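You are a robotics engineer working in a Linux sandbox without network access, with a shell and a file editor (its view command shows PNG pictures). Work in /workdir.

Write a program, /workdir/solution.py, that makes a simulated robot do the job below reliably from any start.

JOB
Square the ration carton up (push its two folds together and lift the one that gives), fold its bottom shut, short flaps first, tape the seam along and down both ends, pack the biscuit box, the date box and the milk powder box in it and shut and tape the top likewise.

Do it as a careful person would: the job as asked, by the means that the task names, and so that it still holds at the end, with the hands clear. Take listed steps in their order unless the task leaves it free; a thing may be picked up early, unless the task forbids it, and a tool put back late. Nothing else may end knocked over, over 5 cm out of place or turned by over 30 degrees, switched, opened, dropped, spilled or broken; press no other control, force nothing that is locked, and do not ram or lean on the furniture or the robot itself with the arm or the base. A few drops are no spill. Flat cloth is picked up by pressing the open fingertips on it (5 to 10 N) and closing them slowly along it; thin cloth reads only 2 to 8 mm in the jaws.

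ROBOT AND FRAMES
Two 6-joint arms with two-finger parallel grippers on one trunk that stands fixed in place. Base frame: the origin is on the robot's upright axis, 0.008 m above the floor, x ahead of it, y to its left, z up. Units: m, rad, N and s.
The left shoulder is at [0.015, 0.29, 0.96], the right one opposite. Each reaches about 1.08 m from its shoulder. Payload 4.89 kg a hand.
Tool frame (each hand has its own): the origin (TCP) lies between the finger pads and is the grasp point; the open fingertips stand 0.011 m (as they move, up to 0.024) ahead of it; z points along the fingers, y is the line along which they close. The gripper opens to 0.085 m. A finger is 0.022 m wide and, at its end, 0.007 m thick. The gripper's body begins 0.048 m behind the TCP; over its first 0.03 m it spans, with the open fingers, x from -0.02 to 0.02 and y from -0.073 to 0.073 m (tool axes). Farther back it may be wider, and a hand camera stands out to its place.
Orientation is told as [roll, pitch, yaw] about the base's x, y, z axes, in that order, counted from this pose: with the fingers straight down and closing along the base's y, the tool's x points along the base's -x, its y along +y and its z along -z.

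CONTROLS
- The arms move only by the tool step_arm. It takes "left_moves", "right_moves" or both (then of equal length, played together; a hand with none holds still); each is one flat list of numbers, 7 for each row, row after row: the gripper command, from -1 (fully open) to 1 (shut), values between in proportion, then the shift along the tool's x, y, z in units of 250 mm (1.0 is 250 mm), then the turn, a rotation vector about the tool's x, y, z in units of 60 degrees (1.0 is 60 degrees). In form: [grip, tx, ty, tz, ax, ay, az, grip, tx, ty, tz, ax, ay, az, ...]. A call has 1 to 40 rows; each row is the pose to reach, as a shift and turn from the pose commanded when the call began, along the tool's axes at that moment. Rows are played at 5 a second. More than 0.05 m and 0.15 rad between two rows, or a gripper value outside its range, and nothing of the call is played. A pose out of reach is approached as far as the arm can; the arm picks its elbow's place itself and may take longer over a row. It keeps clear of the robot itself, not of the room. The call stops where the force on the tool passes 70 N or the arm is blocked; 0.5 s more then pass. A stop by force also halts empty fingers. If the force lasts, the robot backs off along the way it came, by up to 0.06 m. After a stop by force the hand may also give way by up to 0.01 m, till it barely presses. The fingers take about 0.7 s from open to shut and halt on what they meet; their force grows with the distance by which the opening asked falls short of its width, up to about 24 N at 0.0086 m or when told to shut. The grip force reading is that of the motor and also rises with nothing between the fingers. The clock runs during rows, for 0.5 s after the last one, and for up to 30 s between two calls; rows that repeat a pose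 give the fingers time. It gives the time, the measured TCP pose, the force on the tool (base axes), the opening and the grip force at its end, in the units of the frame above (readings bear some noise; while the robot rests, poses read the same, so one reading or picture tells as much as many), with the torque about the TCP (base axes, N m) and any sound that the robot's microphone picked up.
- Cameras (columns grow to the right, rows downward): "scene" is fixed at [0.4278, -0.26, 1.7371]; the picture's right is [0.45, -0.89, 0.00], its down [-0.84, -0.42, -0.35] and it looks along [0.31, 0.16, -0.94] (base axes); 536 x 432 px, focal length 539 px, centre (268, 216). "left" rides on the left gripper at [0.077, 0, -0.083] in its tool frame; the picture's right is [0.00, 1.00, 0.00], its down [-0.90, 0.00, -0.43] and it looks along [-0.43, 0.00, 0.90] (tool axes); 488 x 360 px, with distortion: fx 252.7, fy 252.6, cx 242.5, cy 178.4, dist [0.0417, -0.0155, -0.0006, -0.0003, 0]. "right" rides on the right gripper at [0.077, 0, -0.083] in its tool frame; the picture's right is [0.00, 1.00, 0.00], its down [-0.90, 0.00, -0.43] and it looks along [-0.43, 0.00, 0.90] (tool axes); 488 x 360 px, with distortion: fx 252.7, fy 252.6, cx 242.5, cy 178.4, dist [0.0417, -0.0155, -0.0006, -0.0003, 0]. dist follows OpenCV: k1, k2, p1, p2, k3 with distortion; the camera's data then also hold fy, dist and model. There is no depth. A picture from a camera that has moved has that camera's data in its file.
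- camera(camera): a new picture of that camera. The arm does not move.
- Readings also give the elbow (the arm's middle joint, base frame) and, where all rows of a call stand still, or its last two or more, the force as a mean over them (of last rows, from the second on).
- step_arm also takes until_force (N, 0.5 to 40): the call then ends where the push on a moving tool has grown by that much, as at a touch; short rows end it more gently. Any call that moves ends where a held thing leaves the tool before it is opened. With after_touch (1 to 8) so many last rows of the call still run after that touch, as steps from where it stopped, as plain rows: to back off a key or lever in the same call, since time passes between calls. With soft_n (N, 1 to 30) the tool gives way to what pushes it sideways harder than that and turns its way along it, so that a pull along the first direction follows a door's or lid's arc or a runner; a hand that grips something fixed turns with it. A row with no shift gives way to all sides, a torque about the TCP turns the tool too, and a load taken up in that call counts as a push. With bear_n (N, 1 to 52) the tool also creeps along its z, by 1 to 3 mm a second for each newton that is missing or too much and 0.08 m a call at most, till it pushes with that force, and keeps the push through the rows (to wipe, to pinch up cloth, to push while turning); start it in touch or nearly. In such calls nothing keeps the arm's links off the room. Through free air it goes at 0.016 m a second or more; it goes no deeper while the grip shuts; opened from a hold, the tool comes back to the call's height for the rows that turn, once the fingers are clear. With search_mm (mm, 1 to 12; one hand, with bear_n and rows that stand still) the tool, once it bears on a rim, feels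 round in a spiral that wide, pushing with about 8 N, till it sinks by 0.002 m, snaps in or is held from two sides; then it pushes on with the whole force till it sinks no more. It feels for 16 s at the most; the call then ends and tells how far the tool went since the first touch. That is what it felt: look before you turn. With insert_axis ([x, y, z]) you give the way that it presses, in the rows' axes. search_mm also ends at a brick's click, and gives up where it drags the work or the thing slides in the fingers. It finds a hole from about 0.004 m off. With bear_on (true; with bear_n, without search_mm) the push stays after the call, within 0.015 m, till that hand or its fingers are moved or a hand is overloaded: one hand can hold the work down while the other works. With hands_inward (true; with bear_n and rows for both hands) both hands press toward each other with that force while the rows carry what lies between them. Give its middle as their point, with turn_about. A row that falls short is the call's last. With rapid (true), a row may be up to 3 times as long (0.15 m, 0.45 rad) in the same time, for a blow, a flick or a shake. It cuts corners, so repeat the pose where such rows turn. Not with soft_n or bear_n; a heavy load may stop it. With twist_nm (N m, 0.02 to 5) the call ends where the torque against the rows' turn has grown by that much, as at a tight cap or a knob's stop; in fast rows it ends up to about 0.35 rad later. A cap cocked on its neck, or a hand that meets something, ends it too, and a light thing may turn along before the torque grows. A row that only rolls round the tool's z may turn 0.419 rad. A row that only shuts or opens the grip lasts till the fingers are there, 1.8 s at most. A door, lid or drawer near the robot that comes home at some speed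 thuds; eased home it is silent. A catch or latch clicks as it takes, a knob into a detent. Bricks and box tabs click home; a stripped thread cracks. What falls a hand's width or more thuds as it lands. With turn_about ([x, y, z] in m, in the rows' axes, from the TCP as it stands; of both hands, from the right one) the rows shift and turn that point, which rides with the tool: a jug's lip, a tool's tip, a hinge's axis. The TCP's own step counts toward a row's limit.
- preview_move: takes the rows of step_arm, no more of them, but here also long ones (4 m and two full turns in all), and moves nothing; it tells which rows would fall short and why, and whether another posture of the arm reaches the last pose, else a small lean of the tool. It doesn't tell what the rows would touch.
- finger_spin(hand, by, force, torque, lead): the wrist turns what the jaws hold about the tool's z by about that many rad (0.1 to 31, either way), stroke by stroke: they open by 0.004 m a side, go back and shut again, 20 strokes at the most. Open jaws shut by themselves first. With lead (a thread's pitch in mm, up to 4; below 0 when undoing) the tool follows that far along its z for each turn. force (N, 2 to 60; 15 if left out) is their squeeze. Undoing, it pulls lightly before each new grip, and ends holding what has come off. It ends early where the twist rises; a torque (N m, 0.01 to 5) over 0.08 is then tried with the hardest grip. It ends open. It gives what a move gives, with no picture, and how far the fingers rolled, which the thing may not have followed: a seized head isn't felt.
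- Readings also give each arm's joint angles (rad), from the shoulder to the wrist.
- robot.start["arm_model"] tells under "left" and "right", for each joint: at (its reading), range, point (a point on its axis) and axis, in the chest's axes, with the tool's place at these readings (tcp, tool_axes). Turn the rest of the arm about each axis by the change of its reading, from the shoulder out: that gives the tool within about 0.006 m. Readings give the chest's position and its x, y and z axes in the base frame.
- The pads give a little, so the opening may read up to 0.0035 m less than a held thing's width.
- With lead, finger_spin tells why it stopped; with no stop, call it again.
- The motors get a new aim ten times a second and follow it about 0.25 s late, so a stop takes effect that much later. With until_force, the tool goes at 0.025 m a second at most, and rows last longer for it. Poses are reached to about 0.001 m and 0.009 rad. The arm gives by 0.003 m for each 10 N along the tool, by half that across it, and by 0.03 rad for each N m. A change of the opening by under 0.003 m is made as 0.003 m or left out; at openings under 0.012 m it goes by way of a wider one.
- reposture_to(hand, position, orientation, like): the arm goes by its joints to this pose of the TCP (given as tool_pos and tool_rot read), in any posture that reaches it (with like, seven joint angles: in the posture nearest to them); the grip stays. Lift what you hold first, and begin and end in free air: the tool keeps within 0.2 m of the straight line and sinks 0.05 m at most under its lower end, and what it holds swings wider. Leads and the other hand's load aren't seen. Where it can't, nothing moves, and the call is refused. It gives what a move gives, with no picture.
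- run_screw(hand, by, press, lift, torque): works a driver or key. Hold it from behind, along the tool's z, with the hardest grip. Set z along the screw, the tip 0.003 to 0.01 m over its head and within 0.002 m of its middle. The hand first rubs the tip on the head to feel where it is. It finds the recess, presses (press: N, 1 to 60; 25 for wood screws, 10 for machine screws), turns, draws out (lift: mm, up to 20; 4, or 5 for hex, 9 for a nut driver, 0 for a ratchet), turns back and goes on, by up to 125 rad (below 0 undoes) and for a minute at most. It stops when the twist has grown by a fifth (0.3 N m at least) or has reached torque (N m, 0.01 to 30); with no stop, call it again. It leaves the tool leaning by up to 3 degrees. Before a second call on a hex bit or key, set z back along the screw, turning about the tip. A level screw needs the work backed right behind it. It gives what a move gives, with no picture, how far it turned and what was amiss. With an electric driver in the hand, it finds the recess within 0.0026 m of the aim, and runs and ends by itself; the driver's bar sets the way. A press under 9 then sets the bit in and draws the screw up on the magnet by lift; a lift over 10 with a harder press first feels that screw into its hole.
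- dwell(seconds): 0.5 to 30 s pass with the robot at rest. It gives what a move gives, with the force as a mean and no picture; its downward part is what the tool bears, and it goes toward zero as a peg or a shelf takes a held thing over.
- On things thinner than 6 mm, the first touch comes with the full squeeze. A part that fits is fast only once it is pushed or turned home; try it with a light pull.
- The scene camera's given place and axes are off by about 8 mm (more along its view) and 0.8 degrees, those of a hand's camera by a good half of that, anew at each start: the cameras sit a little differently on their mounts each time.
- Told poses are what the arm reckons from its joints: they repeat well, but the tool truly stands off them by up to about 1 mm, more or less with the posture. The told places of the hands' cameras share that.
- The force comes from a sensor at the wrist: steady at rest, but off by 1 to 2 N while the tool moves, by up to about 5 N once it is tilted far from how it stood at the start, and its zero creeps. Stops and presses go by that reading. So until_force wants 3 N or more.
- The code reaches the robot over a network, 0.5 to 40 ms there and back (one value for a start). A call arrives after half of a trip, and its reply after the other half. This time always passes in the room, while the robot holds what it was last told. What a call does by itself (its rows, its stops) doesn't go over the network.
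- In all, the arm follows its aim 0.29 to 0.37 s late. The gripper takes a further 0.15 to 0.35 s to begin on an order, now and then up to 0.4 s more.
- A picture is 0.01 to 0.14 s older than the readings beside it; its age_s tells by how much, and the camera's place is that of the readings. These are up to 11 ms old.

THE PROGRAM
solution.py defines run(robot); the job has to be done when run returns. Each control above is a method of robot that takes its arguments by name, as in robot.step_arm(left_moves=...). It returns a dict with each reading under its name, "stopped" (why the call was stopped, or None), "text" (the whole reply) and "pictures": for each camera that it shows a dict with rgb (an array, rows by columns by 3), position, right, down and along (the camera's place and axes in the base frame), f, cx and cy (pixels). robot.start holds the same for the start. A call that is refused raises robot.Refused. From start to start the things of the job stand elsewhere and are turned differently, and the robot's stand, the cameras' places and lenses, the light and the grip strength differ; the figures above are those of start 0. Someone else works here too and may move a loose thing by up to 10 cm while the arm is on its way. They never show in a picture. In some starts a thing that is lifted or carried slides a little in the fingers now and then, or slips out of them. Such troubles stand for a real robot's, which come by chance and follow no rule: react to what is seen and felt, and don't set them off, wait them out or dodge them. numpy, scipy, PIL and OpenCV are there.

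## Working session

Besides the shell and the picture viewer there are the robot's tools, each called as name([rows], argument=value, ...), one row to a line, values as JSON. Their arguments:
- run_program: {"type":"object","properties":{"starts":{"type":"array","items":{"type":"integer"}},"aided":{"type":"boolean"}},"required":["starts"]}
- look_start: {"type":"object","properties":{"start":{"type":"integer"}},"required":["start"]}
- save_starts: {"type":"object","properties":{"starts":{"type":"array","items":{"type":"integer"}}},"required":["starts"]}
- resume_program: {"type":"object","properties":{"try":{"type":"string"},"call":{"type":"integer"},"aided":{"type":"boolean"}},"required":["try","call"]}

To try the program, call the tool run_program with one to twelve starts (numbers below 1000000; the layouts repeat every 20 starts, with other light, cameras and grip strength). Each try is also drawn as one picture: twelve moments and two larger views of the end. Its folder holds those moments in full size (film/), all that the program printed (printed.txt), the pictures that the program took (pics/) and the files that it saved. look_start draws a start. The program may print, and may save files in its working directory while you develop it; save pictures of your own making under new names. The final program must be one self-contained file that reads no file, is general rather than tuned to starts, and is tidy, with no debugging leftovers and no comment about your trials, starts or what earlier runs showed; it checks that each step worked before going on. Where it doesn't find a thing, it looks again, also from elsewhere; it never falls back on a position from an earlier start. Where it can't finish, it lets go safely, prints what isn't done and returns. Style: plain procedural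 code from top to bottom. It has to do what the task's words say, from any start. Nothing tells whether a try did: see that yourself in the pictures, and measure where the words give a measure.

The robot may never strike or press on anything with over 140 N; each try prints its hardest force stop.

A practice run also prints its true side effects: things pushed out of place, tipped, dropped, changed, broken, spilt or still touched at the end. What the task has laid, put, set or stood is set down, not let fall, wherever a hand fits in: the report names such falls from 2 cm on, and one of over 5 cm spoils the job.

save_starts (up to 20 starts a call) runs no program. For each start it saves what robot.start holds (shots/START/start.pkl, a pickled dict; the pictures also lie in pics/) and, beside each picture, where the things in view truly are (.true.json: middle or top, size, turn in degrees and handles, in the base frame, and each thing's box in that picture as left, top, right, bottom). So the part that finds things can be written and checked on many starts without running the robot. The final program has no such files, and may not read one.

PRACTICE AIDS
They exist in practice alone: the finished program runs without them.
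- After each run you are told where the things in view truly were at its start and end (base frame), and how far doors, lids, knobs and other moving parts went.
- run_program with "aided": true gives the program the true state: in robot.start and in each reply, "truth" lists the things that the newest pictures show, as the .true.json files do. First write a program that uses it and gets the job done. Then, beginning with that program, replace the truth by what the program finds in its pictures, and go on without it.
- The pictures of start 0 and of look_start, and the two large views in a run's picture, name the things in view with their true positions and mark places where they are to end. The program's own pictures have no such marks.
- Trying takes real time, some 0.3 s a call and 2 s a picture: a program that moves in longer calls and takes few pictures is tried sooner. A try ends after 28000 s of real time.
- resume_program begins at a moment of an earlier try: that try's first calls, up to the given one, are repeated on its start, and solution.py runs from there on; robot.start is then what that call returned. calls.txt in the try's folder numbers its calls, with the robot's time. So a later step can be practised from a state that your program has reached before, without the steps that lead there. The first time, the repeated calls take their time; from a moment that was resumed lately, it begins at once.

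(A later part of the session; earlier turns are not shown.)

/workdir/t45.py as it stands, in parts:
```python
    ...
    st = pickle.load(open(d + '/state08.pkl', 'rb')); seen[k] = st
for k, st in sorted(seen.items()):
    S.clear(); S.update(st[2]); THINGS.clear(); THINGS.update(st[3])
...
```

```bash
cd /workdir && sed -n 1,400p p3.py
```

```text
# ---------------------------------------------------------------- looking around

def search(hand, name, guess):
    """Look all over the table for a thing, from each lookout in turn: the arm may hide it from the scene camera."""
    sightings = []
    for pose in (home(hand, *lookout) for lookout in LOOKOUTS):
        if surest(sightings)['trust'] < SURE_SIGHTING and room(hand, pose, *surroundings(hand)) > 0.02:
            go(hand, pose)
            sightings += [see(picture(camera), name, guess, 0.7) for camera in ('scene', hand)]
    require(surest(sightings)['trust'], 'the %s is nowhere to be seen' % name)
    return surest(sightings)


def look_at(hand, name, *outlines):
    """Find a thing with the hand's camera over it, a little aside if glare hides it. The carton may have several outlines."""
    S['opening'][hand] = 0.085
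    aside = np.zeros(3)
    for look in range(6):
        before = THINGS[name]
        go(hand, viewpoint(hand, dict(before, at=before['at'] + aside)))
        pic = picture(hand)
        found = [see(pic, name, dict(before, size=size), 0.15) for size in outlines or [before['size']]]
        if any(found):
            THINGS[name] = max(filter(None, found), key=lambda thing: thing['fit'])
            if np.linalg.norm(THINGS[name]['at'] - before['at']) > 0.03:
                continue
            if THINGS[name]['fit'] > 0.52 - 0.02 * look:
                return THINGS[name]
        elif aside.any():
            THINGS[name] = search(hand, name, before)
        aside = 0.05 * heading(130 * look)
    raise RuntimeError('the %s cannot be made out from above' % name)


def confirm(hand, name):
    """A last look before the hand closes in, in case someone has moved the thing. A second look from above overrules it."""
    thing = THINGS[name]
    if np.linalg.norm(thing['at'] - S['doubted']) > 0.005:
        found = see(picture(hand), name, thing, 0.15)
        if not found or np.linalg.norm(found['at'] - thing['at']) > 0.006 + 0.09 * thing['size'][1]:
            S['doubted'] = thing['at']
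            raise RuntimeError('the %s seems to have been moved' % name)


def survey():
    """Find the things and the table's edges, in the scene picture and from the lookouts of both hands."""
    move({hand: home(hand) for hand in SIDE})
    pics = [picture('scene')]
    for hand in SIDE:
        for lookout in LOOKOUTS:
            go(hand, home(hand, *lookout))
            pics.append(picture(hand))
        go_home(hand)
    for name in ('carton', 'leaflet', 'tape gun', *BOXES):
        hand = 'left' if name in BOXES else 'right'
        guess = block(WORKSPACE_MIDDLE, heading(-90), FLAT)
        if name == 'leaflet':
            guess = block(THINGS['carton']['at'] + 0.4 * leftward(THINGS['carton']['axis']), THINGS['carton']['axis'], LEAFLET)
        found = surest([see(pic, name, guess, 0.7) for pic in pics])
        THINGS[name] = found if found['trust'] >= SURE_SIGHTING else search(hand, name, guess)
        go_home(hand)
    S['table top'] = see_table(pics)


def feel_table():
    """Touch a bare spot of the table to learn its height, and see afterwards that the spot is still bare."""
    survey()
    spots = itertools.product(places_near(dict(THINGS['carton'], size=(0.05, 0.07, 0)), 0.02, 0.6, [0]), SIDE)
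    spot, hand = next(((spot, hand) for spot, hand in spots if exceed(clearances(spot, obstacles()), 0.04) and
                       room(hand, flat_pose(hand, spot, 0, 0), None, obstacles()) > 0.03), (None, None))
    require(spot, 'there is no bare spot to feel the table at')
    S['opening'][hand] = 0.05
    go(hand, flat_pose(hand, spot, 0, 0.08))
    touched = touch_down(hand, 0.13)
    height = measured(hand)[0][2] - 0.022
    nudge({hand: 0.08 * UP})
    S['opening'][hand] = 0.085
    go_home(hand)
    survey()
    bare = exceed(gaps_around(spot, obstacles('leaflet'))[1:], 0)
    require(touched and bare and height < S['table'] + 0.025, 'the fingers did not come down on the bare table')
    S['table'] = height
    for name, thing in THINGS.items():
        THINGS[name] = block(thing['at'], thing['axis'], thing['size'])


def calibrate(hand):
    """Learn how the cameras sit on their mounts, from how a box seems to shift as the hand's camera turns over it."""
    go_home(other(hand))
    for name in sorted(BOXES, key=lambda name: abs(np.linalg.norm(THINGS[name]['at'] - shoulder(hand)) - 0.6)):
        box = look_at(hand, name)
        outward = level(box['at'] - shoulder(hand))
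        sights = []
        for axis in (outward, -outward, outward):
            go(hand, viewpoint(hand, box, [axis]))
            sights.append(see(picture(hand), name, box, 0.04))
        if all(sights):
            break
    require(all(sights) and np.linalg.norm(sights[0]['at'] - sights[2]['at']) < 0.003, 'the %s has been moved' % name)
    place = (sights[1]['at'] + sights[2]['at']) / 2
    S['mount'][hand] = S[hand][1].T @ (place - sights[2]['at'])
    go_home(hand)
    from_scene = see(picture('scene'), name, box, 0.04)
    if from_scene:
        S['mount']['scene'] = S['mount']['scene'] + place - from_scene['at']


# ---------------------------------------------------------------- handling the boxes and the gun

def attempt(hands, step, *arguments):
    """Do a step. After a mishap, clear these hands and do it again; each step begins from what it finds."""
    for tries in itertools.count(1):
        try:
            if tries > 1:
                clear_hands(*hands)
            return step(*arguments)
        except (RuntimeError, S['robot'].Refused) as trouble:
            if tries == 12:
                raise
            print('Trying again, since', trouble)


def clear_hands(*hands):
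    """Let go of the carton; then, the upper hand first, draw back, put back what it carries and go home."""
    for hand in hands:
        if not S['load'][hand] and S['opening'][hand] < 0.07:
            grip({hand: S['reply'][hand + '_grip_width'] + 0.012})
    for hand in sorted(hands, key=lambda hand: -S[hand][0][2]):
        if any(distance(S[hand][0], thing) < 0.04 for thing in obstacles()):
            for shift in (0.01 * UP - 0.04 * S[hand][1][:, 2], 0.04 * UP):
                with contextlib.suppress(RuntimeError):
                    nudge({hand: shift}, 0.01)
        if S['load'][hand] == 'tape gun':
            set_gun_down()
        elif S['load'][hand]:
            set_box_down(hand, THINGS[S['load'][hand]], S['tilt'], 0.06)
        go_home(hand)


def let_go(hand, place, opening):
    S['fallen'].pop(S['load'][hand], None)
    THINGS[S['load'][hand]], S['load'][hand] = place, None
    grip({hand: opening})


def retake(name):
    """Whether the thing has slipped and is worth another try at taking it up, so as to set it down properly."""
    if name not in S['fallen']:
        return False
    S['fallen'][name] += 1
    return S['fallen'][name] <= 4


def plan_drag(hand, name, graspable):
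    """A pose with the fingertips on a thing, and the shortest free shift that takes it where it can be gripped; or None."""
    thing = THINGS[name]
    others, other_arm = obstacles(name), surroundings(hand)[2]
    spots = [thing['at'] + block_axes(thing) @ [x, y, thing['size'][2]] for y in OFF_CENTRE[:3] for x in OFF_CENTRE]
    ways = [turn(UP, angle) @ THINGS['carton']['axis'] for angle in range(0, 360, 30)]
    poses = [resting(spot, frame(lean(way, tilt), leftward(way)), UP)
             for spot, tilt, way in itertools.product(spots, (0, 20, -20, 40, -40), ways)]
    poses = [pose for pose in poses if all(room(hand, shifted(pose, up * UP), None, others, other_arm) > 0.01 for up in (0, 0.1))]
    least = np.minimum(gaps_around(thing, others), 0.005) - 0.002
    for place in places_near(thing, 0.01, 0.15, [0]):
        shift = (place['at'] - thing['at']) * [1, 1, 0]
        stations = [dict(thing, at=thing['at'] + share * shift) for share in (0.4, 0.8, 1)]
        if all(exceed(gaps_around(station, others) - least, 0) for station in stations) and all(map(graspable, stations[1:])):
            for pose in poses:
                if all(room(hand, shifted(pose, shift + up * UP), None, others, other_arm) > 0.01 for up in (0, 0.1)):
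                    return pose, shift
    return None


def drag(hand, name, graspable):
    """Slide a thing that has fallen where the hand cannot grip it, under the fingertips, if there is a way."""
    plan = plan_drag(hand, name, graspable)
    if plan:
        pose, shift = plan
        S['opening'][hand] = 0.015
        go(hand, shifted(pose, 0.06 * UP))
        tare(hand)
        if not move({hand: shifted(pose, 0.015 * UP)}, 0.005, 6):
            touch_down(hand, 0.03)
        press({hand: -UP}, 6 if name in BOXES else 14)
        nudge({hand: shift}, 0.005)
        nudge({hand: 0.06 * UP}, 0.02)
        THINGS[name] = dict(THINGS[name], at=THINGS[name]['at'] + shift)


def box_grasps(box):
    """The ways to take a box that are within reach, the plainest first: hand, tilt, and the box by either end."""
    others = around_box(box)
    for tilt, hand in itertools.product((0, 20, 35), SIDE):
        away = np.copysign(1, box['axis'] @ (box['at'] - shoulder(hand)))
        for sign, off in itertools.product((away, -away), OFF_CENTRE if in_carton(box) else [0]):
            turned = dict(box, at=box['at'] + off * box['axis'], axis=sign * box['axis'])
            if all(room(hand, box_pose(turned, tilt, lift), None, others) > 0.01 for lift in (0, 0.1)):
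                yield hand, tilt, turned


def pick_box(name):
    """Take a box from the table or out of the carton with a light grip and lift it. Gives the hand."""
    hand = next(box_grasps(THINGS[name]), ['left'])[0]
    go_home(other(hand))
    inside = in_carton(THINGS[name])
    grasp = next(box_grasps(THINGS[name] if inside else look_at(hand, name)), None)
    if not grasp and not inside:
        drag(hand, name, lambda moved: any(box_grasps(moved)))
    require(grasp, 'the %s lay out of reach' % name)
    hand, S['tilt'], box = grasp
    THINGS[name], height = box, 0.22 if inside else 0.08
    go_home(other(hand))
    go(hand, box_pose(box, S['tilt'], height))
    if not inside:
        confirm(hand, name)
    S['opening'][hand] = BOXES[name][1] + 0.02
    move({hand: box_pose(box, S['tilt'], height - 0.035)}, 0.01)
    approach({hand: box_pose(box, S['tilt'], 0)})
    for opening in np.arange(BOXES[name][1] - 0.003, BOXES[name][2] - 0.006, -0.003):
        grip({hand: opening})
        if holding(hand):
            S['load'][hand] = name
            nudge({hand: (height - 0.02) * UP}, 0.015)
            return hand
    raise RuntimeError('the fingers missed the ' + name)


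def set_box_down(hand, place, tilt, height):
    """Bring the box over a place at this height, lower it till it stands, and let go."""
    go(hand, box_pose(place, tilt, height))
    touched = move({hand: box_pose(place, tilt, 0.012)}, 0.005, 7) or touch_down(hand, 0.03)
    require(touched and S[hand][0][2] < box_pose(place, tilt, 0.045)[0][2], 'the box did not come down on its place')
    let_go(hand, place, S['opening'][hand] + 0.012)
    nudge({hand: height * UP}, 0.02)


def parked(name, box, zones, margin):
    """Whether the box lies apart from the other things and the zones."""
    return exceed(clearances(box, [*(grown(THINGS[n], 0.01, 0.015) for n in BOXES if n != name), *zones]), margin)


def handy(box, margin):
    """Whether the left hand can take the box from straight above, as it must to pack it."""
    farther = dict(box, at=box['at'] + margin * level(box['at'] - shoulder('left')))
    return next(box_grasps(farther), [])[:2] == ('left', 0)


def set_box_aside(hand, zones):
    """Set the held box down clear of the zones, and handy for packing if there is room for that."""
    name = S['load'][hand]
    places = places_near(THINGS[name], 0.02, 0.6, range(-90, 91, 30))
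    for anywhere, margin, place in itertools.product((False, True), (0.025, 0.008), places):
        if parked(name, place, [THINGS['carton'], *zones], margin) and (anywhere or handy(place, margin)) and \
                all(room(hand, box_pose(place, S['tilt'], lift), None, obstacles()) > 0.015 for lift in (0, 0.1)):
            return set_box_down(hand, place, S['tilt'], 0.06)
    raise RuntimeError('there is no room to set the %s aside' % name)


def park_box(name, zones):
    set_box_aside(pick_box(name), zones)


def clear_zones(*more):
    """See whether anyone has moved the boxes. Set aside those in the way, first the one with most room for the fingers."""
    def finger_room(name):
        fingers = footprint(dict(THINGS[name], size=(0.045, 0.09, 0)))
        return min(distance(fingers, THINGS[n]).min() for n in BOXES if n != name)

    zones, loose = [*S['zones'], *more], [name for name in BOXES if not in_carton(THINGS[name])]
    go_home(*SIDE)
    pic = picture('scene')
    for name in loose:
        seen = see(pic, name, THINGS[name], 0.15)
        if seen and seen['fit'] > 0.6 and np.linalg.norm(seen['at'] - THINGS[name]['at']) > 0.03:
            THINGS[name] = seen
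    for _ in range(2 * len(loose)):
        in_the_way = [name for name in loose if not parked(name, THINGS[name], zones, 0.0)]
        if in_the_way:
            attempt(SIDE, park_box, max(in_the_way, key=finger_room), zones)


def reaches_gun(gun, grasp, righted=False, margin=0.006):
    others, left_arm = obstacles('tape gun', *BOXES), surroundings('right')[2]
    poses = (lying_gun_pose(gun, grasp, gap, lift, righted) for gap, lift in ((0, 0), (0.09, 0), (0, 0.05), (0, 0.09)))
    return all(room('right', pose, None, others, left_arm) > margin for pose in poses)


def gun_grasp(*guns):
    """The tilt, slant and swivel of the firmest hold that the arm reaches at all these places of the gun, or None."""
    grasps = itertools.product((0, 12, -12, 24, -24), range(BEST_SLANT, -17, -4), (0, 4, -4, 8, -8))
    return next((grasp for grasp in grasps if all(reaches_gun(gun, grasp) for gun in guns)), None)


def find_gun():
    """Find the gun, and the leaflet too if the gun has fallen against that."""
    gun = look_at('right', 'tape gun')
    if distance(footprint(gun), THINGS['leaflet']).min() < 0 or not gun_grasp(gun):
        go_home('right')
        THINGS['leaflet'] = see(picture('scene'), 'leaflet', THINGS['leaflet'], 0.25) or THINGS['leaflet']
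    if not gun_grasp(gun):
        drag('right', 'tape gun', lambda moved: any(reaches_gun(moved, (0, slant, 0), margin=0.015) for slant in (48, 24, 0)))
        raise RuntimeError('the tape gun lay out of reach')
    return gun


def pick_gun(gun, grasp):
    width = GUN_GRIP_WIDTH[gun['heel']]
    go('right', lying_gun_pose(gun, grasp, 0.09))
    if not gun['heel']:
        confirm('right', 'tape gun')
    S['opening']['right'] = width + 0.033
    move({'right': lying_gun_pose(gun, grasp, 0.06)}, 0.008)
    approach({'right': lying_gun_pose(gun, grasp)})
    grip({'right': 0.0})
    require(0.75 * width < S['reply']['right_grip_width'] < width + 0.012, 'the fingers missed the tape gun')
    S['load']['right'], S['gun grasp'] = 'tape gun', grasp
    S['hold'] = gun_hold(grasp[1] if gun['heel'] else max(grasp[1], LEAST_SLANT - 4), heel=gun['heel'])
    seen = not gun['heel'] and not grasp[0] and see_hold(picture('right'))
    if seen:
        S['hold error'] = np.subtract(seen, (grasp[1], 0))
    nudge({'right': 0.07 * UP}, 0.015)


def check_hold():
    """See how the gun has shifted in the fingers since they closed on it, and that this is not too far for taping."""
    seen = see_hold(picture('right'))
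    if seen:
        slant, slide = seen - S['hold error']
        S['hold'] = gun_hold(slant, slide)
        require(LEAST_SLANT - 6 < slant < BEST_SLANT + 10 and abs(slide) < 0.015, 'the tape gun has shifted in the fingers')


def place_for_gun(righted, next_grasp):
    """The place nearest to its own where the held gun can be laid, and taken again in the way named; or None."""
    heel, grasp = THINGS['tape gun']['heel'], S['gun grasp']
    places = [dict(place, heel=heel) for place in places_near(S['gun place'], 0.03, 0.21, range(-120, 121, 15))]
    free = min(0.01, *gaps_around(S['gun place'], obstacles())) - 0.001
    barred = []
    for swing, place in itertools.product((1.5, np.pi, np.inf) if heel else [np.inf], places):
        if all(offset(place, tried) > 0.07 for tried in barred) and reaches_gun(place, grasp, righted) and \
                exceed(gaps_around(place, obstacles()), free) and \
                (not next_grasp or reaches_gun(place, next_grasp, margin=0.015)):
            pose = hovering_gun_pose(place['at'], lying_gun_pose(place, grasp, righted=righted)[1])
            angles = joints('right', pose)
            if angles is not None and max(abs(angles - joints('right', S['right']))) < swing and len(barred) < 8:
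                if route('right', pose):
                    return place
                barred.append(place)
    return None


def set_gun_down(next_grasp=None):
    """Right the held gun and lay it down. Failing that, lay it as it is: at a handier place, or where it was."""
    heel, grasp = THINGS['tape gun']['heel'], S['gun grasp']
    place = place_for_gun(True, not heel and next_grasp)
    righted = bool(place)
    place = place or place_for_gun(False, BEST_GRASP) or THINGS['tape gun']
    pose = lying_gun_pose(place, grasp, 0, -0.012, righted)
    go('right', hovering_gun_pose(place['at'], pose[1]))
    require(move({'right': pose}, 0.003, 6) or heel, 'the tape gun did not come down on the table')
    let_go('right', place, GUN_GRIP_WIDTH[heel] + 0.033)
    move({'right': lying_gun_pose(place, grasp, 0.09, 0, righted)}, 0.015)


def fetch_gun():
    """Take the gun in a hold fit for taping. If it lies awkwardly for that, first lay it down handier."""
    for _ in range(6):
        gun = find_gun()
        pick_gun(gun, gun_grasp(gun))
        if not gun['heel'] and not S['gun grasp'][0] and S['gun grasp'][1] >= LEAST_SLANT:
            return
        set_gun_down(BEST_GRASP)
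    raise RuntimeError('the tape gun does not come to lie handy')


def put_gun_back(tolerance):
    """See that the gun lies on its side plate this near to its place; after a fall, right it and bring it there."""
    for tries in range(8):
        if S['load']['right']:
            set_gun_down()
        gun = look_at('right', 'tape gun')
        if not gun['heel'] and offset(gun, S['gun place']) < tolerance + 0.004 * tries and not retake('tape gun'):
            return
        gun = find_gun()
        pick_gun(gun, not gun['heel'] and gun_grasp(gun, S['gun place']) or gun_grasp(gun))
    raise RuntimeError('the tape gun does not come to lie at its place')


# ---------------------------------------------------------------- handling the carton

def carry(shift, degrees=0.0, axis=UP, contact=(0, 0, 0)):
    """Move both hands as one: shift them, and turn them about the middle between their points of contact."""
    middle = np.mean([S[hand][0] + S[hand][1] @ contact for hand in SIDE], axis=0)
    count = 1 + int(max(np.linalg.norm(shift) / 0.012, abs(degrees) / 3))
    turns = [(t, turn(axis, t * degrees)) for t in np.arange(1, count + 1) / count]
    play({hand: [(middle + t * shift + r @ (S[hand][0] - middle), r @ S[hand][1]) for t, r in turns] for hand in SIDE})
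```

```bash
cd /workdir && sed -n 400,790p p3.py
```

```text
def hover_over_flat(flat):
    """Both hands over the flat carton's two halves, leaning only where they would not reach otherwise."""
    for hand in ('right', 'left'):
        poses = [flat_pose(hand, flat, 0.14, 0.137 + 0.022 * np.sin(np.radians(tilt)), tilt) for tilt in (0, 15, 30)]
        S['opening'][hand] = 0.085
        go(hand, max(poses, key=lambda pose: min(room(hand, pose), 0.02)))
    confirm('right', 'carton')
    S['opening'].update(left=0.05, right=0.05)


def choose_sites():
    """Choose where to square the carton and where to shut it, and note the zones that must stay free for that."""
    S['gun place'], S['hold'], S['hold error'] = look_at('right', 'tape gun'), gun_hold(BEST_SLANT), np.zeros(2)
    S['squaring site'] = find_site(look_at('right', 'carton'), squaring_poses)
    S['site'] = find_site(block(BETWEEN_THE_HANDS, heading(160), BOTTOM_OPEN), closing_poses)
    S['zones'] = [grown(S['squaring site'], 0.05, 0.01), *low_parts(S['squaring site'], squaring_poses),
                  grown(S['site'], 0.04, 0.04), *low_parts(S['site'], closing_poses)]


def make_room():
    """Set boxes aside and slide the flat carton to where both hands can square it."""
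    goal = S['squaring site']
    for tolerance in (0.008, 0.012, 0.016, 0.02, 0.03):
        go_home('left')
        flat = look_at('right', 'carton')
        clear_zones(between(flat, goal, 0.3), between(flat, goal, 0.6))
        if offset(flat, goal) < tolerance:
            return flat
        hover_over_flat(flat)
        nudge({hand: -0.12 * UP for hand in SIDE}, 0.02)
        tare(*SIDE)
        for hand in SIDE:
            press({hand: -UP}, 10)
        carry(goal['at'] - flat['at'], angle_from(flat['axis'], goal['axis']))
        nudge({hand: 0.05 * UP for hand in SIDE}, 0.01)
        THINGS['carton'] = goal
    raise RuntimeError('the flat carton does not slide to its place')


def push_folds_together():
    """Squeeze the flat carton between its two folds and lift the right one, till the walls stand."""
    flat = make_room()
    inward = {hand: -SIDE[hand] * flat['axis'] for hand in SIDE}
    hover_over_flat(flat)
    move({hand: flat_pose(hand, flat, FLAT[0] / 2 + 0.012, 0.025) for hand in SIDE}, 0.025)
    approach({hand: flat_pose(hand, flat, FLAT[0] / 2 + 0.012, 0.0015) for hand in SIDE})
    tare(*SIDE)
    nudge({hand: 0.01 * inward[hand] for hand in SIDE}, 0.002)
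    press(inward, 32)
    squeeze = (S['left'][0] - fold_pose('left', flat, 0)[0]) @ flat['axis']
    angles = [*np.linspace(2.5, 10, 20), *np.linspace(11, 30, 15), *np.linspace(32, 85, 25)]
    play({hand: [fold_pose(hand, flat, a, np.interp(a, [6, 30], [squeeze, 0])) for a in angles] for hand in SIDE})
    play({hand: [fold_pose(hand, flat, a) for a in np.linspace(85, 10, 25)] for hand in SIDE})
    nudge({hand: 0.02 * UP - 0.03 * inward[hand] for hand in SIDE}, 0.01)
    nudge({hand: 0.13 * UP for hand in SIDE})
    S['tube'] = block(flat['at'] - HALF_WIDTH * flat['axis'], flat['axis'], TUBE)
    THINGS['carton'] = dict(flat, size=(*FLAT[:2], 0.12))


def look_at_walls():
    """Find the opened carton from over its left and its right side. Gives the angle of its walls."""
    go_home('left')
    S['opening']['right'] = 0.085
    pics = []
    for aside in (-0.12, 0.24):
        go('right', viewpoint('right', dict(S['tube'], at=S['tube']['at'] + aside * S['tube']['axis'])))
        pics.append(picture('right'))
    S['tube'], wall = see_walls(pics, S['tube'])
    shear, height, _ = 2 * HALF_WIDTH * heading(wall)
    size = (TUBE[0] + abs(shear), TUBE[1], height + 0.02) if wall > 12 else FLAT
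    THINGS['carton'] = block(S['tube']['at'] + shear / 2 * S['tube']['axis'], S['tube']['axis'], size)
    return wall


def bend_creases(wall, bend):
    """Pin the carton down by its lower flap, push the wall that leans out this far past square, and hold it there."""
    at, axis = S['tube']['at'], S['tube']['axis']
    flat = block(at + HALF_WIDTH * axis, axis, FLAT)

    def on_wall(angle, gap):
        return shifted(fold_pose('right', flat, angle, -gap), -np.interp(angle, [50, 90], [0.02, 0]) * UP)

    clear_zones()
    S['opening'].update(left=0.04, right=0.05)
    go('left', pin_pose(flat, 0.165, 0.06))
    approach({'left': pin_pose(flat, 0.12, 0.012)})
    tare('left')
    press({'left': -UP}, 14)
    go('right', shifted(on_wall(wall, 0.035), 0.08 * UP))
    approach({'right': on_wall(wall, 0.025)})
    move({'right': on_wall(wall, -0.014)}, 0.0015, 3)
    gap = (S['right'][0] - on_wall(wall, 0)[0]) @ axis
    play({'right': [on_wall(angle, np.interp(angle, [55, 100], [gap, 0])) for angle in np.linspace(wall, 90 + bend, 40)]})
    S['reply'] = S['robot'].dwell(seconds=20)
    play({'right': [on_wall(angle, 0) for angle in np.linspace(90 + bend, 60, 20)]})
    nudge({'right': 0.1 * UP})
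    THINGS['carton'] = block(at, axis, (FLAT[0], *TUBE[1:]))
    go_home('right')
    move({'left': pin_pose(flat, 0.12, 0.015)}, 0.004)
    move({'left': pin_pose(flat, 0.165, 0.06)}, 0.02)


def square_up():
    """Open the carton and bend its creases past square, further each time, till the walls stay upright."""
    bend = 38
    for rounds in range(8):
        if THINGS['carton']['size'] == FLAT:
            push_folds_together()
        wall = look_at_walls()
        if wall > 87 - 0.7 * rounds:
            THINGS['carton'] = S['tube']
            return
        if THINGS['carton']['size'] != FLAT:
            bend = min(bend + 90 - wall, 44) if wall > 60 else bend
            bend_creases(wall, bend)
    raise RuntimeError("the carton's walls do not stay upright")


def tip_over(middle, across, half, landing):
    """Squeeze two walls about this middle, lift the carton, tip it a quarter turn away and set it down."""
    inward = {hand: -SIDE[hand] * across for hand in SIDE}
    for hand in ('right', 'left'):
        S['opening'][hand] = 0.06
        go(hand, roll_pose(hand, middle, across, half + 0.05, 40))
    approach({hand: roll_pose(hand, middle, across, half + 0.008, 40) for hand in SIDE})
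    tare(*SIDE)
    press(inward, 10)
    carry((S['table'] + 0.205 - middle[2]) * UP)
    require(push(inward) > 3, 'the carton slipped from between the hands')
    carry(np.zeros(3), -90, across, (-0.011, 0, 0.019))
    require(push(inward) > 3, 'the carton slipped from between the hands')
    carry((landing + 0.012 - 0.205) * UP)
    nudge({hand: -0.022 * UP for hand in SIDE}, 0.0015, 3.5)
    nudge({hand: -0.05 * inward[hand] for hand in SIDE}, 0.005)


def tip_carton(before, after):
    """Tip the carton from one way of standing to the next, and see that it stands so."""
    clear_zones()
    for _ in range(3):
        go_home('left')
        carton = look_at('right', 'carton', before, after)
        at, axis = carton['at'], carton['axis']
        if carton['size'] == after:
            return
        if after == BOTTOM_OPEN:
            tip_over(at + 0.089 * UP, axis, HALF_LENGTH, 0.136)
        elif after == ON_END:
            tip_over(at + 0.135 * UP, leftward(axis), HALF_WIDTH, 0.124)
            at = at + 0.041 * axis
        else:
            at = at - 0.041 * axis
            tip_over(at + 0.124 * UP, leftward(axis), HALF_WIDTH, 0.054)
        THINGS['carton'] = block(at, axis, after)
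    raise RuntimeError('the carton does not tip over')


def bring_to_site():
    """Carry the open carton by its short flaps to the site, unless it stands so near that the arms have their room."""
    site, S['hold'] = S['site'], gun_hold(BEST_SLANT)
    needed = np.minimum(list(site_gaps(site, closing_poses)), 0.01)
    for slack in (0.007, 0.009, 0.012, np.inf):
        go_home('left')
        carton = look_at('right', 'carton')
        carton['axis'] = np.copysign(1, carton['axis'] @ heading(125)) * carton['axis']
        if offset(carton, site) < 0.02 and exceed(list(site_gaps(carton, closing_poses)) - needed, -slack):
            return carton
        for hand in ('right', 'left'):
            S['opening'][hand] = 0.07
            go(hand, carry_pose(hand, carton, 0.07))
        approach({hand: carry_pose(hand, carton, 0) for hand in SIDE})
        for opening in (0.012, 0.0):
            grip({hand: opening for hand in SIDE})
        across = site['at'] - carton['at'], angle_from(carton['axis'], site['axis'])
        for shift, degrees in ((0.07 * UP, 0), across, (-0.05 * UP, 0)):
            require(all(holding(hand) for hand in SIDE), 'the fingers have no hold on the short flaps')
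            carry(shift, degrees)
        THINGS['carton'] = dict(site, size=carton['size'])
        nudge({hand: -0.022 * UP for hand in SIDE}, 0.002, 4)
        grip({hand: 0.04 for hand in SIDE})
        nudge({hand: 0.07 * UP for hand in SIDE}, 0.02)
    raise RuntimeError('the carton does not come to stand at its site')


def shut_flaps():
    """Fold the short flaps, then the long ones. The left hand stays, holding them down across the seam."""
    carton = bring_to_site()

    def come_to(hand, flap, opening):
        S['opening'][hand] = opening
        go(hand, shifted(flap_pose(carton, flap, 0, 0.02), 0.07 * UP))
        approach({hand: flap_pose(carton, flap, 0, 0.02)})
        move({hand: flap_pose(carton, flap, 0)}, 0.008)

    def fold(hand, flap, start, end):
        play({hand: [flap_pose(carton, flap, angle) for angle in np.linspace(start, end, (end - start) // 4 + 1)]})

    come_to('right', 'far', 0.085)
    come_to('left', 'near', 0.0)
    angles = np.linspace(0, 94, 30)
    play({'right': [flap_pose(carton, 'far', angle) for angle in angles],
          'left': [flap_pose(carton, 'near', np.interp(angle, [0, 30, 65], [0, 35, 95])) for angle in angles]})
    nudge({'left': 0.11 * UP + 0.05 * carton['axis']})

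    S['opening']['left'] = 0.045
    move({'left': flap_pose(carton, 'corner', 0, 0.06)})
    move({'left': flap_pose(carton, 'corner', 0)}, 0.015)
    for opening in (0.012, 0.0):
        grip({'left': opening})
    require(holding('left'), 'the fingers missed the long flap')
    fold('left', 'corner', 0, 62)
    left = -leftward(carton['axis'])
    nudge({'right': 0.02 * UP + 0.005 * left}, 0.005)
    nudge({'right': 0.06 * UP + 0.01 * left})
    S['opening']['right'] = 0.0
    move({'right': flap_pose(carton, 'right', 62, 0.04)})
    tare('right')
    move({'right': flap_pose(carton, 'right', 62, -0.001)}, 0.006)
    grip({'left': 0.015})
    move({'left': flap_pose(carton, 'corner', 62, 0.06)}, 0.015)
    fold('right', 'right', 62, 90)
    press({'right': -UP}, 10)

    beyond = shifted(flap_pose(carton, 'left', 0, 0.02), 0.04 * UP)
    move({'left': flap_pose(carton, 'corner', 30, 0.07)})
    move({'left': shifted(beyond, 0.08 * carton['axis'] - 0.08 * left)})
    S['opening']['left'] = 0.05
    move({'left': beyond})
    tare('left')
    move({'left': flap_pose(carton, 'left', 0, 0.018)}, 0.02)
    fold('left', 'left', 0, 90)
    nudge({'left': -0.006 * UP}, 0.003)
    nudge({'right': 0.1 * UP - 0.05 * left}, 0.02)
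    press({'left': -UP}, 24)
    THINGS['carton'] = dict(carton, size=BOTTOM_SHUT if carton['size'] == BOTTOM_OPEN else TOP_SHUT)
    require(abs(measured('left')[0][2] - flap_pose(carton, 'left', 90)[0][2]) < 0.006, 'the flaps do not lie flat')


def roll_gun(start, end, way, tilt, force, aside):
    """Press the gun's roller on the carton, roll it from one place to the other and lift it off."""
    check_hold()
    carton = THINGS['carton']
    first, last = (shifted(tape_pose(carton, *place, tilt), aside * leftward(carton['axis'])) for place in (start, end))
    count = 1 + int(np.linalg.norm(end - start) / 0.011)
    move({'right': shifted(first, -0.02 * way)}, 0.008)
    tare('right')
    press({'right': way}, force, 0.04)
    for _ in range(count):
        nudge({'right': (last[0] - first[0]) / count}, 0.004)
        press({'right': way}, force)
    move({'right': shifted(last, -0.02 * way)}, 0.004)


def lay_tape(way, tilt, *strokes):
    """Tape one face. Each 2 cm is heard leaving the roll; if any is missing, roll again: harder, further, to either side."""
    span = np.subtract(strokes[-1][1], strokes[0][0])
    for force, further, aside in ((6.5, 0, 0), (8, 0.003, 0), (7, 0.003, 0.01), (7, 0.005, -0.01)):
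        for start, end in strokes:
            roll_gun(start - further * unit(span), end + further * unit(span), way, tilt, force, aside)
        if S['heard'].pop('rip', 0) > round(np.linalg.norm(span) / 0.02):
            return
    raise RuntimeError('the tape does not take')


def tape_seam():
    """One strip: up the far end, along the seam and down the near end, where it is torn off on the gun's blade."""
    carton = THINGS['carton']
    near, left = carton['axis'], -leftward(carton['axis'])
    wall = HALF_LENGTH + HALF_BOARD
    fetch_gun()
    for tilt in np.linspace(-40, GUN_UPRIGHT, 6):
        poses = [tape_pose(carton, -wall - 0.025, height, tilt) for height in (0.05, -0.053)]
        if all(room('right', pose, 'tape gun', obstacles('carton')) > 0.012 for pose in poses):
            break
    go('right', poses[0])
    press({'left': -UP}, 24)
    S['heard'].clear()
    lay_tape(near, tilt, [(-wall, -0.047), (-wall, -0.005)])
    move({'right': tape_pose(carton, -wall - 0.018, 0.02, tilt)}, 0.004)
    move({'right': tape_pose(carton, -wall - 0.014, 0.02, GUN_UPRIGHT)})
    lay_tape(-UP, GUN_UPRIGHT, [(-0.112, 0), (-0.01, 0)])

    nudge({'left': 0.03 * UP + 0.01 * near}, 0.005)
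    nudge({'left': 0.1 * left + 0.03 * UP})
    go('left', steady_pose(carton, 0.04))
    move({'left': steady_pose(carton, 0.004)}, 0.01)
    tare('left')
    press({'left': -UP}, 24)
    lay_tape(-UP, GUN_UPRIGHT, [(0.01, 0), (0.112, 0)])
    move({'right': tape_pose(carton, wall + 0.02, 0.016, GUN_UPRIGHT)}, 0.004)
    move({'right': tape_pose(carton, wall + 0.02, 0.016, GUN_LEANING)})
    lay_tape(-near, GUN_LEANING, [(wall, -0.011), (wall, -0.015)], [(wall, -0.03), (wall, -0.047)])
    move({'right': tape_pose(carton, wall + 0.035, 0.06, GUN_LEANING - 35)}, 0.008)
    require('snap' in S['heard'], 'the tape did not tear off')
    nudge({'left': 0.06 * UP + 0.02 * left}, 0.008)


def spread_boxes(carton):
    """Feel for the gap between the two boxes in the carton and open the fingers in it, to make room for the third."""
    gaps = [berth(carton, BOXES['date box'], along) for along in (-0.001, -0.007, 0.005)]
    S['opening']['left'] = 0.0
    go('left', box_pose(gaps[0], 0, 0.2))
    for gap in gaps:
        approach({'left': box_pose(gap, 0, 0.05)})
        if not touch_down('left', 0.036):
            for opening in (0.03, 0.06, 0.08):
                S['opening']['left'] = opening
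                nudge({'left': -0.002 * UP}, 0.0005)
            grip({'left': 0.06})
            break
        nudge({'left': 0.015 * UP}, 0.005)
    nudge({'left': 0.2 * UP}, 0.02)


def pack(name, along):
    """Lay a box across the carton's floor, this far from the middle, and see that it lies in there."""
    for _ in range(4):
        go_home('right')
        carton, box = look_at('left', 'carton'), THINGS[name]
        if in_carton(box) or name in S['fallen']:
            box = THINGS[name] = see_in_carton(picture('left'), name, carton) or block(box['at'], box['axis'], box['size'])
        if in_carton(box) and box['at'][2] < rim(carton)[2] and not (any(box_grasps(box)) and retake(name)):
            return
        if along == 0 and not in_carton(box):
            spread_boxes(carton)
        hand = pick_box(name)
        if hand == 'left' and S['tilt'] == 0:
            set_box_down(hand, berth(carton, BOXES[name], along), 0, 0.22)
        else:
            set_box_aside(hand, [])
    raise RuntimeError('the %s does not come to lie in the carton' % name)


# ---------------------------------------------------------------- the job

def do_job(undone):
    """The job in its order. Each part is struck off the list once it is done."""
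    attempt(SIDE, feel_table)
    attempt(SIDE, calibrate, 'left')
    attempt(SIDE, calibrate, 'right')
    attempt(SIDE, survey)
    attempt(SIDE, choose_sites)
    attempt(SIDE, square_up)
    undone.remove('squaring the carton up')

    attempt(SIDE, tip_carton, TUBE, BOTTOM_OPEN)
    attempt(SIDE, clear_zones)
    attempt(SIDE, shut_flaps)
    attempt(['right'], tape_seam)
    undone.remove('shutting and taping the bottom')

    attempt(SIDE, put_gun_back, 0.15)
    attempt(SIDE, tip_carton, BOTTOM_SHUT, ON_END)
    attempt(SIDE, tip_carton, ON_END, TOP_OPEN)
    attempt(SIDE, bring_to_site)
    for name, along in zip(BOXES, (-0.04, 0.04, 0)):
        attempt(SIDE, pack, name, along)
        undone.remove('packing the ' + name)

    attempt(SIDE, shut_flaps)
    attempt(['right'], tape_seam)
    undone.remove('shutting and taping the top')
    attempt(SIDE, put_gun_back, 0.04)


def run(robot):
    THINGS.clear()
    S.clear()
    S.update(robot=robot, reply=robot.start, table=USUAL_TABLE_HEIGHT, heard=collections.Counter(), doubted=np.zeros(3))
    S.update(cast={}, zero={}, fallen={}, mount=dict.fromkeys(['scene', *SIDE], np.zeros(3)))
    S.update(opening=dict.fromkeys(SIDE, 0.085), load=dict.fromkeys(SIDE), left=measured('left'), right=measured('right'))
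    undone = ['squaring the carton up', 'shutting and taping the bottom', *('packing the ' + name for name in BOXES),
              'shutting and taping the top', 'putting the tape gun back']
    try:
        do_job(undone)
        print('The carton is packed and taped.', *('The %s slipped and lies as it fell.' % name for name in S['fallen']))
    except (RuntimeError, robot.Refused) as trouble:
        print('Stopped, since %s. Not done: %s.' % (trouble, ', '.join(undone)))
    finally:
        with contextlib.suppress(RuntimeError, robot.Refused):
            clear_hands(*SIDE)
```

```bash
cd /workdir && cat fake.py | head -120; cat t44.py; (time timeout 560 python3 t45.py new) 2>&1 | tail -40
```

```text
# kinematic dry run: python3 fake.py layout[:seed]... ; a run id like 42.13 uses its survey pictures
import pickle, sys, time, traceback, inspect
exec(open('p1.py').read()+open('p2.py').read()+open('p3.py').read())
np.set_printoptions(precision=3,suppress=True,linewidth=200)
class Refused(Exception): pass
W={}
def where():
    return '/'.join('%s:%d'%(f.name,f.lineno) for f in traceback.extract_stack() if f.filename=='<string>' and f.name not in ('run','attempt','play','move','nudge','approach','go_home'))
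def note(k,v,lim):
    if v<lim and v<W.get(k,(9,))[0]: W[k]=(round(float(v),3),where())
class Robot:
    Refused=Refused
    def __init__(s): s.P={h:home(h) for h in SIDE}; s.t=0; s.start=s.reply()
    def reply(s):
        r={'stopped':None,'text':'heard: rip, rip, snap','time_s':s.t}
        for h in SIDE:
            r.update({h+'_tool_pos':s.P[h][0],h+'_tool_rot':Rotation.from_matrix(s.P[h][1]@np.diag([-1,1,-1.])).as_euler('xyz'),h+'_wrist_force':np.zeros(3),h+'_grip_width':0.022,h+'_gripper_force':5})
        return r
    def dwell(s,seconds): s.t+=seconds; return s.reply()
    def step_arm(s,until_force=None,**m):
        m={k[:-6]:np.reshape(v,(-1,7)) for k,v in m.items()}; P0=dict(s.P); s.t+=0.5
        for i in range(len(next(iter(m.values())))):
            s.t+=0.2
            for h,r in m.items():
                p=P0[h][0]+P0[h][1]@r[i,1:4]*0.25,P0[h][1]@Rotation.from_rotvec(r[i,4:]*np.radians(60)).as_matrix()
                if np.linalg.norm(p[0]-s.P[h][0])>0.05 or Rotation.from_matrix(p[1].T@s.P[h][1]).magnitude()>0.15 or abs(r[i,0])>1: raise Refused('row '+where())
                s.P[h]=p
            A={h:arm_balls(h,s.P[h],S['load'][h]) for h in SIDE}
            for h in m:
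                q=joints(h,s.P[h]); note('reach '+h,-9 if q is None else np.minimum(q-JOINT_RANGE[:,0],JOINT_RANGE[:,1]-q).min(),0.02)
                if q is None: continue
                a=A[h]
                for n in THINGS:
                    if n in S['load'].values(): continue
                    b=a if n=='leaflet' else a[:24] if n=='carton' else a[[*range(26),30]]+[0,0,0.017*(n=='tape gun'),0]
                    note(n,(distance(b[:,:3],THINGS[n])-b[:,3]).min(),0.005) if not (n=='carton' and 'pack' in where()) else 0
                note('back '+h+where().split(':')[0],(a[:,0]-a[:,3]).min(),-0.185)
                note('stand',(np.maximum(a[:,0]-0.18,a[:,2]-0.82)-a[:,3]).min(),0.005)
            if all(a is not None for a in A.values()): note('arms',arms_apart(A['left'][:31],A['right'][:31]),0.003)
        return s.reply()
def see(pic,name,guess,reach):
    t=THINGS.get(name) or T0[name]
    if name=='carton' and t['size']!=guess['size']: return None
    return dict(t,fit=0.8,heel=0,eye=np.zeros(3))
picture=see_hold=lambda c:None
see_table=lambda p:TB
see_in_carton=lambda p,n,c:THINGS[n]
def press(ways,force,reach=0): nudge({h:w*0.008 for h,w in ways.items()},0.004) if 'lay_tape' not in where() or reach else 0
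push=lambda w:9
_rq=require
def require(c,t): _rq(c or 'lie flat' in t,t)
def plan(name,zones):
    im=np.full((330,420,3),255,np.uint8); px=lambda P:np.stack([(0.85-P[...,1])/0.004,(1.3-P[...,0])/0.004],-1).round().astype(np.int32)
    for f,col in [(S['table top'],(0,160,0))]+[(z,(255,0,0)) for z in zones]+[(t,(0,0,255)) for t in THINGS.values()]:
        cv2.polylines(im,[px(f['at']+(np.array([[-.5,-.5,0],[.5,-.5,0],[.5,.5,0],[-.5,.5,0]])*f['size'])@block_axes(f).T)],True,col,1)
    for h in SIDE: cv2.circle(im,tuple(map(int,px(shoulder(h)))),int(0.9/0.004),(150,150,150),1)
    cv2.imwrite('v/plan%s.png'%name,im)
_move=move
def move(g,step=0.04,until_force=None):
    _move(g,max(step,0.02),until_force); return until_force==6
def touch_down(h,d,force=4): nudge({h:-(0.08 if d==0.13 else 0.012)*UP}); return d!=0.036
_fs=find_site
def find_site(*a):
    f=_fs(*a); SITES.setdefault(a[1].__name__[0],'%s %.0f m%.3f'%(f['at'][:2].round(2),angle_from(heading(0),f['axis']),min(site_gaps(f,a[1])))); return f
def see_walls(p,g): return g,WALLS.pop(0)
_pg=pick_gun
def pick_gun(g,grasp): 'gun' in SITES or pickle.dump(({k:v for k,v in S.items() if k!='robot'},THINGS),open('v/atgun%s.pkl'%arg,'wb')); SITES.setdefault('gun',[]).append('%s@%.2f'%(grasp,offset(g,S['gun place']))); _pg(g,grasp)
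GO=[0]
_go=go
def go(h,goal):
    GO[0]+=1
    try: _go(h,goal)
    except RuntimeError:
        a=surroundings(h); builtins.print('   go',h,S[h][0],goal[0],joints(h,S[h]),joints(h,goal),room(h,S[h],*a),room(h,goal,*a),[leg(h,S[h],shifted(S[h],z*UP)) is not None for z in (0.05,0.1,0.2)]); raise
_pb=park_box
def park_box(*a): SITES['parks']=SITES.get('parks',0)+1; plan(arg,a[1]); _pb(*a)
import builtins
def print(*a):
    e=sys.exc_info()[1]
    if e: builtins.print('   !!',e,[(f.name,f.lineno) for f in traceback.extract_tb(e.__traceback__)][1:]); raise SystemExit
for arg in sys.argv[1:]:
    s,_,seed=arg.partition(':'); S.clear(); W.clear(); SITES={}; WALLS=[23,80,90]; t0=time.time()
    T0,TB=pickle.load(open(f'v/things{s}.pkl','rb'))
    if 'tape gun' not in T0:
        import json,glob
        g=[t for f in glob.glob(f'shots/{s}/pics/*.true.json') for t in (lambda j:j if isinstance(j,list) else j['things'])(json.load(open(f))) if 'gun' in t['name']]
        T0['tape gun']=dict(at=np.array([*g[0]['centre'][:2],0.74]),axis=heading(g[0]['yaw']),size=GUN_SIZE) if g else dict(at=T0['carton']['at']+0.33*T0['carton']['axis'],axis=leftward(T0['carton']['axis']),size=GUN_SIZE)
    if seed:
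        g=np.random.default_rng(int(seed)); sh=np.append(g.normal(0,0.008,2),0)
        for t in (*T0.values(),TB): t['at']=t['at']+sh+np.append(g.normal(0,0.005,2),0); t['axis']=turn(UP,g.normal(0,1))@t['axis']
    R=Robot()
    try: run(R)
    except SystemExit: pass
    builtins.print(arg,str(SITES).replace("'",'').replace('array',''),'t=%.0f cpu=%.0f'%(R.t,time.time()-t0),*['\n      %s %s'%kv for kv in W.items()],flush=True)
from off import *
def parts(hand, pose, other_pose=None):
    arm = arm_balls(hand, pose); points, q = arm[:, :3], joints(hand, pose)
    g = dict(table=points[:, 2] - S['table'], rear=points[:, 0] - REAR_LIMIT, stand=np.maximum(points[:, 0] - 0.18, points[:, 2] - 0.82), mast=np.hypot(points[:, 0] + 0.13, points[:, 1]) - 0.08, leaflet=distance(points, THINGS['leaflet']))
    g = {k: (v - arm[:, 3]).min() for k, v in g.items()}
    g.update(pillar=np.linalg.norm(np.maximum(points[16] - shoulder(hand), [-1, -1, 0])) - 0.157, self=arms_apart(arm[:8], arm[21:31]) - 0.017, joint=0.3 * min(*(q - JOINT_RANGE[:, 0]), *(JOINT_RANGE[:, 1] - q)))
    if other_pose: g['other'] = arms_apart(arm, arm_balls(other(hand), other_pose))
    return ' '.join('%s %.3f' % kv for kv in sorted(g.items(), key=lambda kv: kv[1])[:4]), q, points[16], points[20]
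if __name__ == '__main__':
  for run, n in (('84.93', 588), ('84.113', 633)):
    pic, _ = load(run, n); c = see(pic, 'carton', THINGS['carton'], 0.15); c['axis'] = np.copysign(1, c['axis'] @ heading(125)) * c['axis']
    left = -leftward(c['axis']); beyond = shifted(flap_pose(c, 'left', 0, 0.02), 0.04 * UP)
    for name, p, o in (('corner62', flap_pose(c, 'corner', 62), flap_pose(c, 'right', 62)), ('corner62+.06', flap_pose(c, 'corner', 62, 0.06), flap_pose(c, 'right', 62)), ('corner46', flap_pose(c, 'corner', 46, 0.065), flap_pose(c, 'right', 90)), ('corner30', flap_pose(c, 'corner', 30, 0.07), flap_pose(c, 'right', 90)), ('corner0', flap_pose(c, 'corner', 0, 0.06), flap_pose(c, 'far', 90)), ('beyond+', shifted(beyond, 0.08 * c['axis'] - 0.08 * left), flap_pose(c, 'right', 90))):
        print(run, name, p[0], *parts('left', p, o))
0 [0.53 0.03] 160 margin 0.026 #23 inner 0.026 #23 worst 0.026 #23 table 0.026 st / table 0.026 st all 0.026
1 [0.53 0.03] 160 margin 0.026 #23 inner 0.026 #23 worst 0.026 #23 table 0.026 st / table 0.026 st all 0.026
2 [0.55 0.03] 160 margin 0.026 #23 inner 0.026 #23 worst 0.026 #23 table 0.026 le / table 0.026 st all 0.006
3 [0.51 0.03] 160 margin 0.026 #0 inner 0.026 #23 worst 0.005 #7 pillar 0.005 s / stand 0.085 re all 0.005
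4 [0.485 0.01 ] 146 margin 0.025 #14 inner 0.025 #14 worst -0.011 #14 other -0.011 s / mast 0.054 rea all -0.011
5 [ 0.49 -0.01] 170 margin 0.025 #22 inner 0.025 #22 worst 0.001 #22 stand 0.085 pi / pillar 0.001 s all 0.001
6 [0.53 0.03] 170 margin 0.026 #23 inner 0.026 #23 worst 0.017 #7 self 0.017 pil / stand 0.085 ta all 0.011
7 [0.53 0.03] 160 margin 0.026 #23 inner 0.026 #23 worst 0.026 #23 table 0.026 st / table 0.026 st all 0.026
8 [0.53 0.03] 160 margin 0.026 #23 inner 0.026 #23 worst 0.026 #23 table 0.026 st / table 0.026 st all 0.010
9 [0.57 0.03] 160 margin 0.026 #23 inner 0.026 #23 worst 0.026 #23 table 0.026 st / table 0.026 st all 0.011
10 [0.55 0.05] 160 margin 0.024 #-2 inner 0.026 #23 worst 0.026 #23 table 0.026 st / table 0.026 st all 0.004
Traceback (most recent call last):
  File "/workdir/t45.py", line 15, in <module>
    print(k, site['at'][:2], '%.0f' % angle_from(heading(0), site['axis']), 'margin %.3f #%d' % (min(G0), (np.argmin(G0) - 3) // 2), 'inner %.3f #%d' % inner(site), 'worst %.3f #%d' % w[0], parts('left', l, r)[0][:14], '/', parts('right', r)[0][:14], 'all %.3f' % min(min(site_gaps(p, closing_poses)) for p in P))
                                                                                                                                                                                              ~~~~~^^^^^^^^^^^^^^
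  File "/workdir/t44.py", line 3, in parts
    arm = arm_balls(hand, pose); points, q = arm[:, :3], joints(hand, pose)
                                             ~~~^^^^^^^
TypeError: 'NoneType' object is not subscriptable

real	0m53.772s
user	0m53.612s
sys	0m0.129s
```

```bash
cd /workdir && sed -i 's/^    arm = arm_balls(hand, pose); points, q/    if arm_balls(hand, pose) is None: return ("OUT OF REACH",)\n    arm = arm_balls(hand, pose); points, q/' t44.py && sed -i 's/^for k, st in sorted(seen.items()):/for k, st in [kv for kv in sorted(seen.items()) if kv[0] > 10]:/' t45.py && (time timeout 560 python3 t45.py new) 2>&1 | tail -20; python3 t45.py 2>&1 | tail -20
```

```text
11 [ 0.67 -0.11] 170 margin 0.015 #-2 inner 0.017 #3 worst -1.000 #24 OUT OF REACH / stand 0.085 ta all -1.000
12 [0.51 0.01] 160 margin 0.023 #0 inner 0.026 #23 worst 0.015 #22 stand 0.085 ta / self 0.015 pil all 0.007
13 [ 0.45  -0.015] 140 margin 0.007 #19 inner 0.007 #19 worst -0.028 #14 other -0.028 s / mast 0.044 rea all -0.028
14 [0.53 0.03] 160 margin 0.026 #23 inner 0.026 #23 worst 0.026 #23 table 0.026 st / table 0.026 st all 0.026
15 [0.49 0.01] 150 margin 0.022 #22 inner 0.022 #22 worst 0.000 #19 rear 0.000 sta / stand 0.085 re all 0.000
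16 [0.51 0.03] 150 margin 0.026 #23 inner 0.026 #23 worst -0.001 #14 other -0.001 s / mast 0.066 rea all -0.001
17 [0.53 0.03] 160 margin 0.026 #23 inner 0.026 #23 worst 0.026 #23 table 0.026 st / table 0.026 le all 0.021
18 [0.53 0.03] 160 margin 0.026 #23 inner 0.026 #23 worst 0.026 #23 table 0.026 st / table 0.026 st all 0.026
19 [0.53 0.03] 160 margin 0.026 #23 inner 0.026 #23 worst 0.026 #23 table 0.026 st / table 0.026 st all 0.026
106 [ 0.67 -0.05] 170 margin 0.025 #12 inner 0.025 #12 worst -0.030 #24 joint -0.030 s / stand 0.085 ta all -0.030

real	0m51.442s
user	0m51.321s
sys	0m0.097s
11 [ 0.67 -0.11] 170 margin 0.015 #-2 inner 0.017 #3 worst -1.000 #24 OUT OF REACH / stand 0.085 ta all -1.000
12 [0.53 0.03] 150 margin 0.024 #0 inner 0.026 #23 worst -0.000 #14 other -0.000 s / mast 0.079 rea all -0.000
13 [ 0.445 -0.015] 140 margin 0.002 #19 inner 0.002 #19 worst -0.027 #14 other -0.027 s / mast 0.040 rea all -0.027
14 [0.53 0.01] 160 margin 0.026 #23 inner 0.026 #23 worst 0.026 #23 table 0.026 st / table 0.026 st all 0.026
15 [ 0.505 -0.005] 148 margin 0.023 #22 inner 0.023 #22 worst 0.002 #22 stand 0.085 ta / self 0.002 pil all 0.002
16 [ 0.515 -0.03 ] 140 margin 0.023 #14 inner 0.023 #14 worst -0.021 #14 other -0.021 s / mast 0.082 rea all -0.021
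17 [0.53 0.01] 160 margin 0.026 #23 inner 0.026 #23 worst 0.026 #23 table 0.026 st / table 0.026 le all 0.014
18 [0.53 0.01] 160 margin 0.026 #23 inner 0.026 #23 worst 0.026 #23 table 0.026 st / table 0.026 st all 0.026
19 [0.53 0.01] 160 margin 0.026 #23 inner 0.026 #23 worst 0.026 #23 table 0.026 st / table 0.026 st all 0.026
106 [ 0.67 -0.05] 170 margin 0.025 #12 inner 0.025 #12 worst -0.030 #24 joint -0.030 s / stand 0.085 ta all -0.030
```

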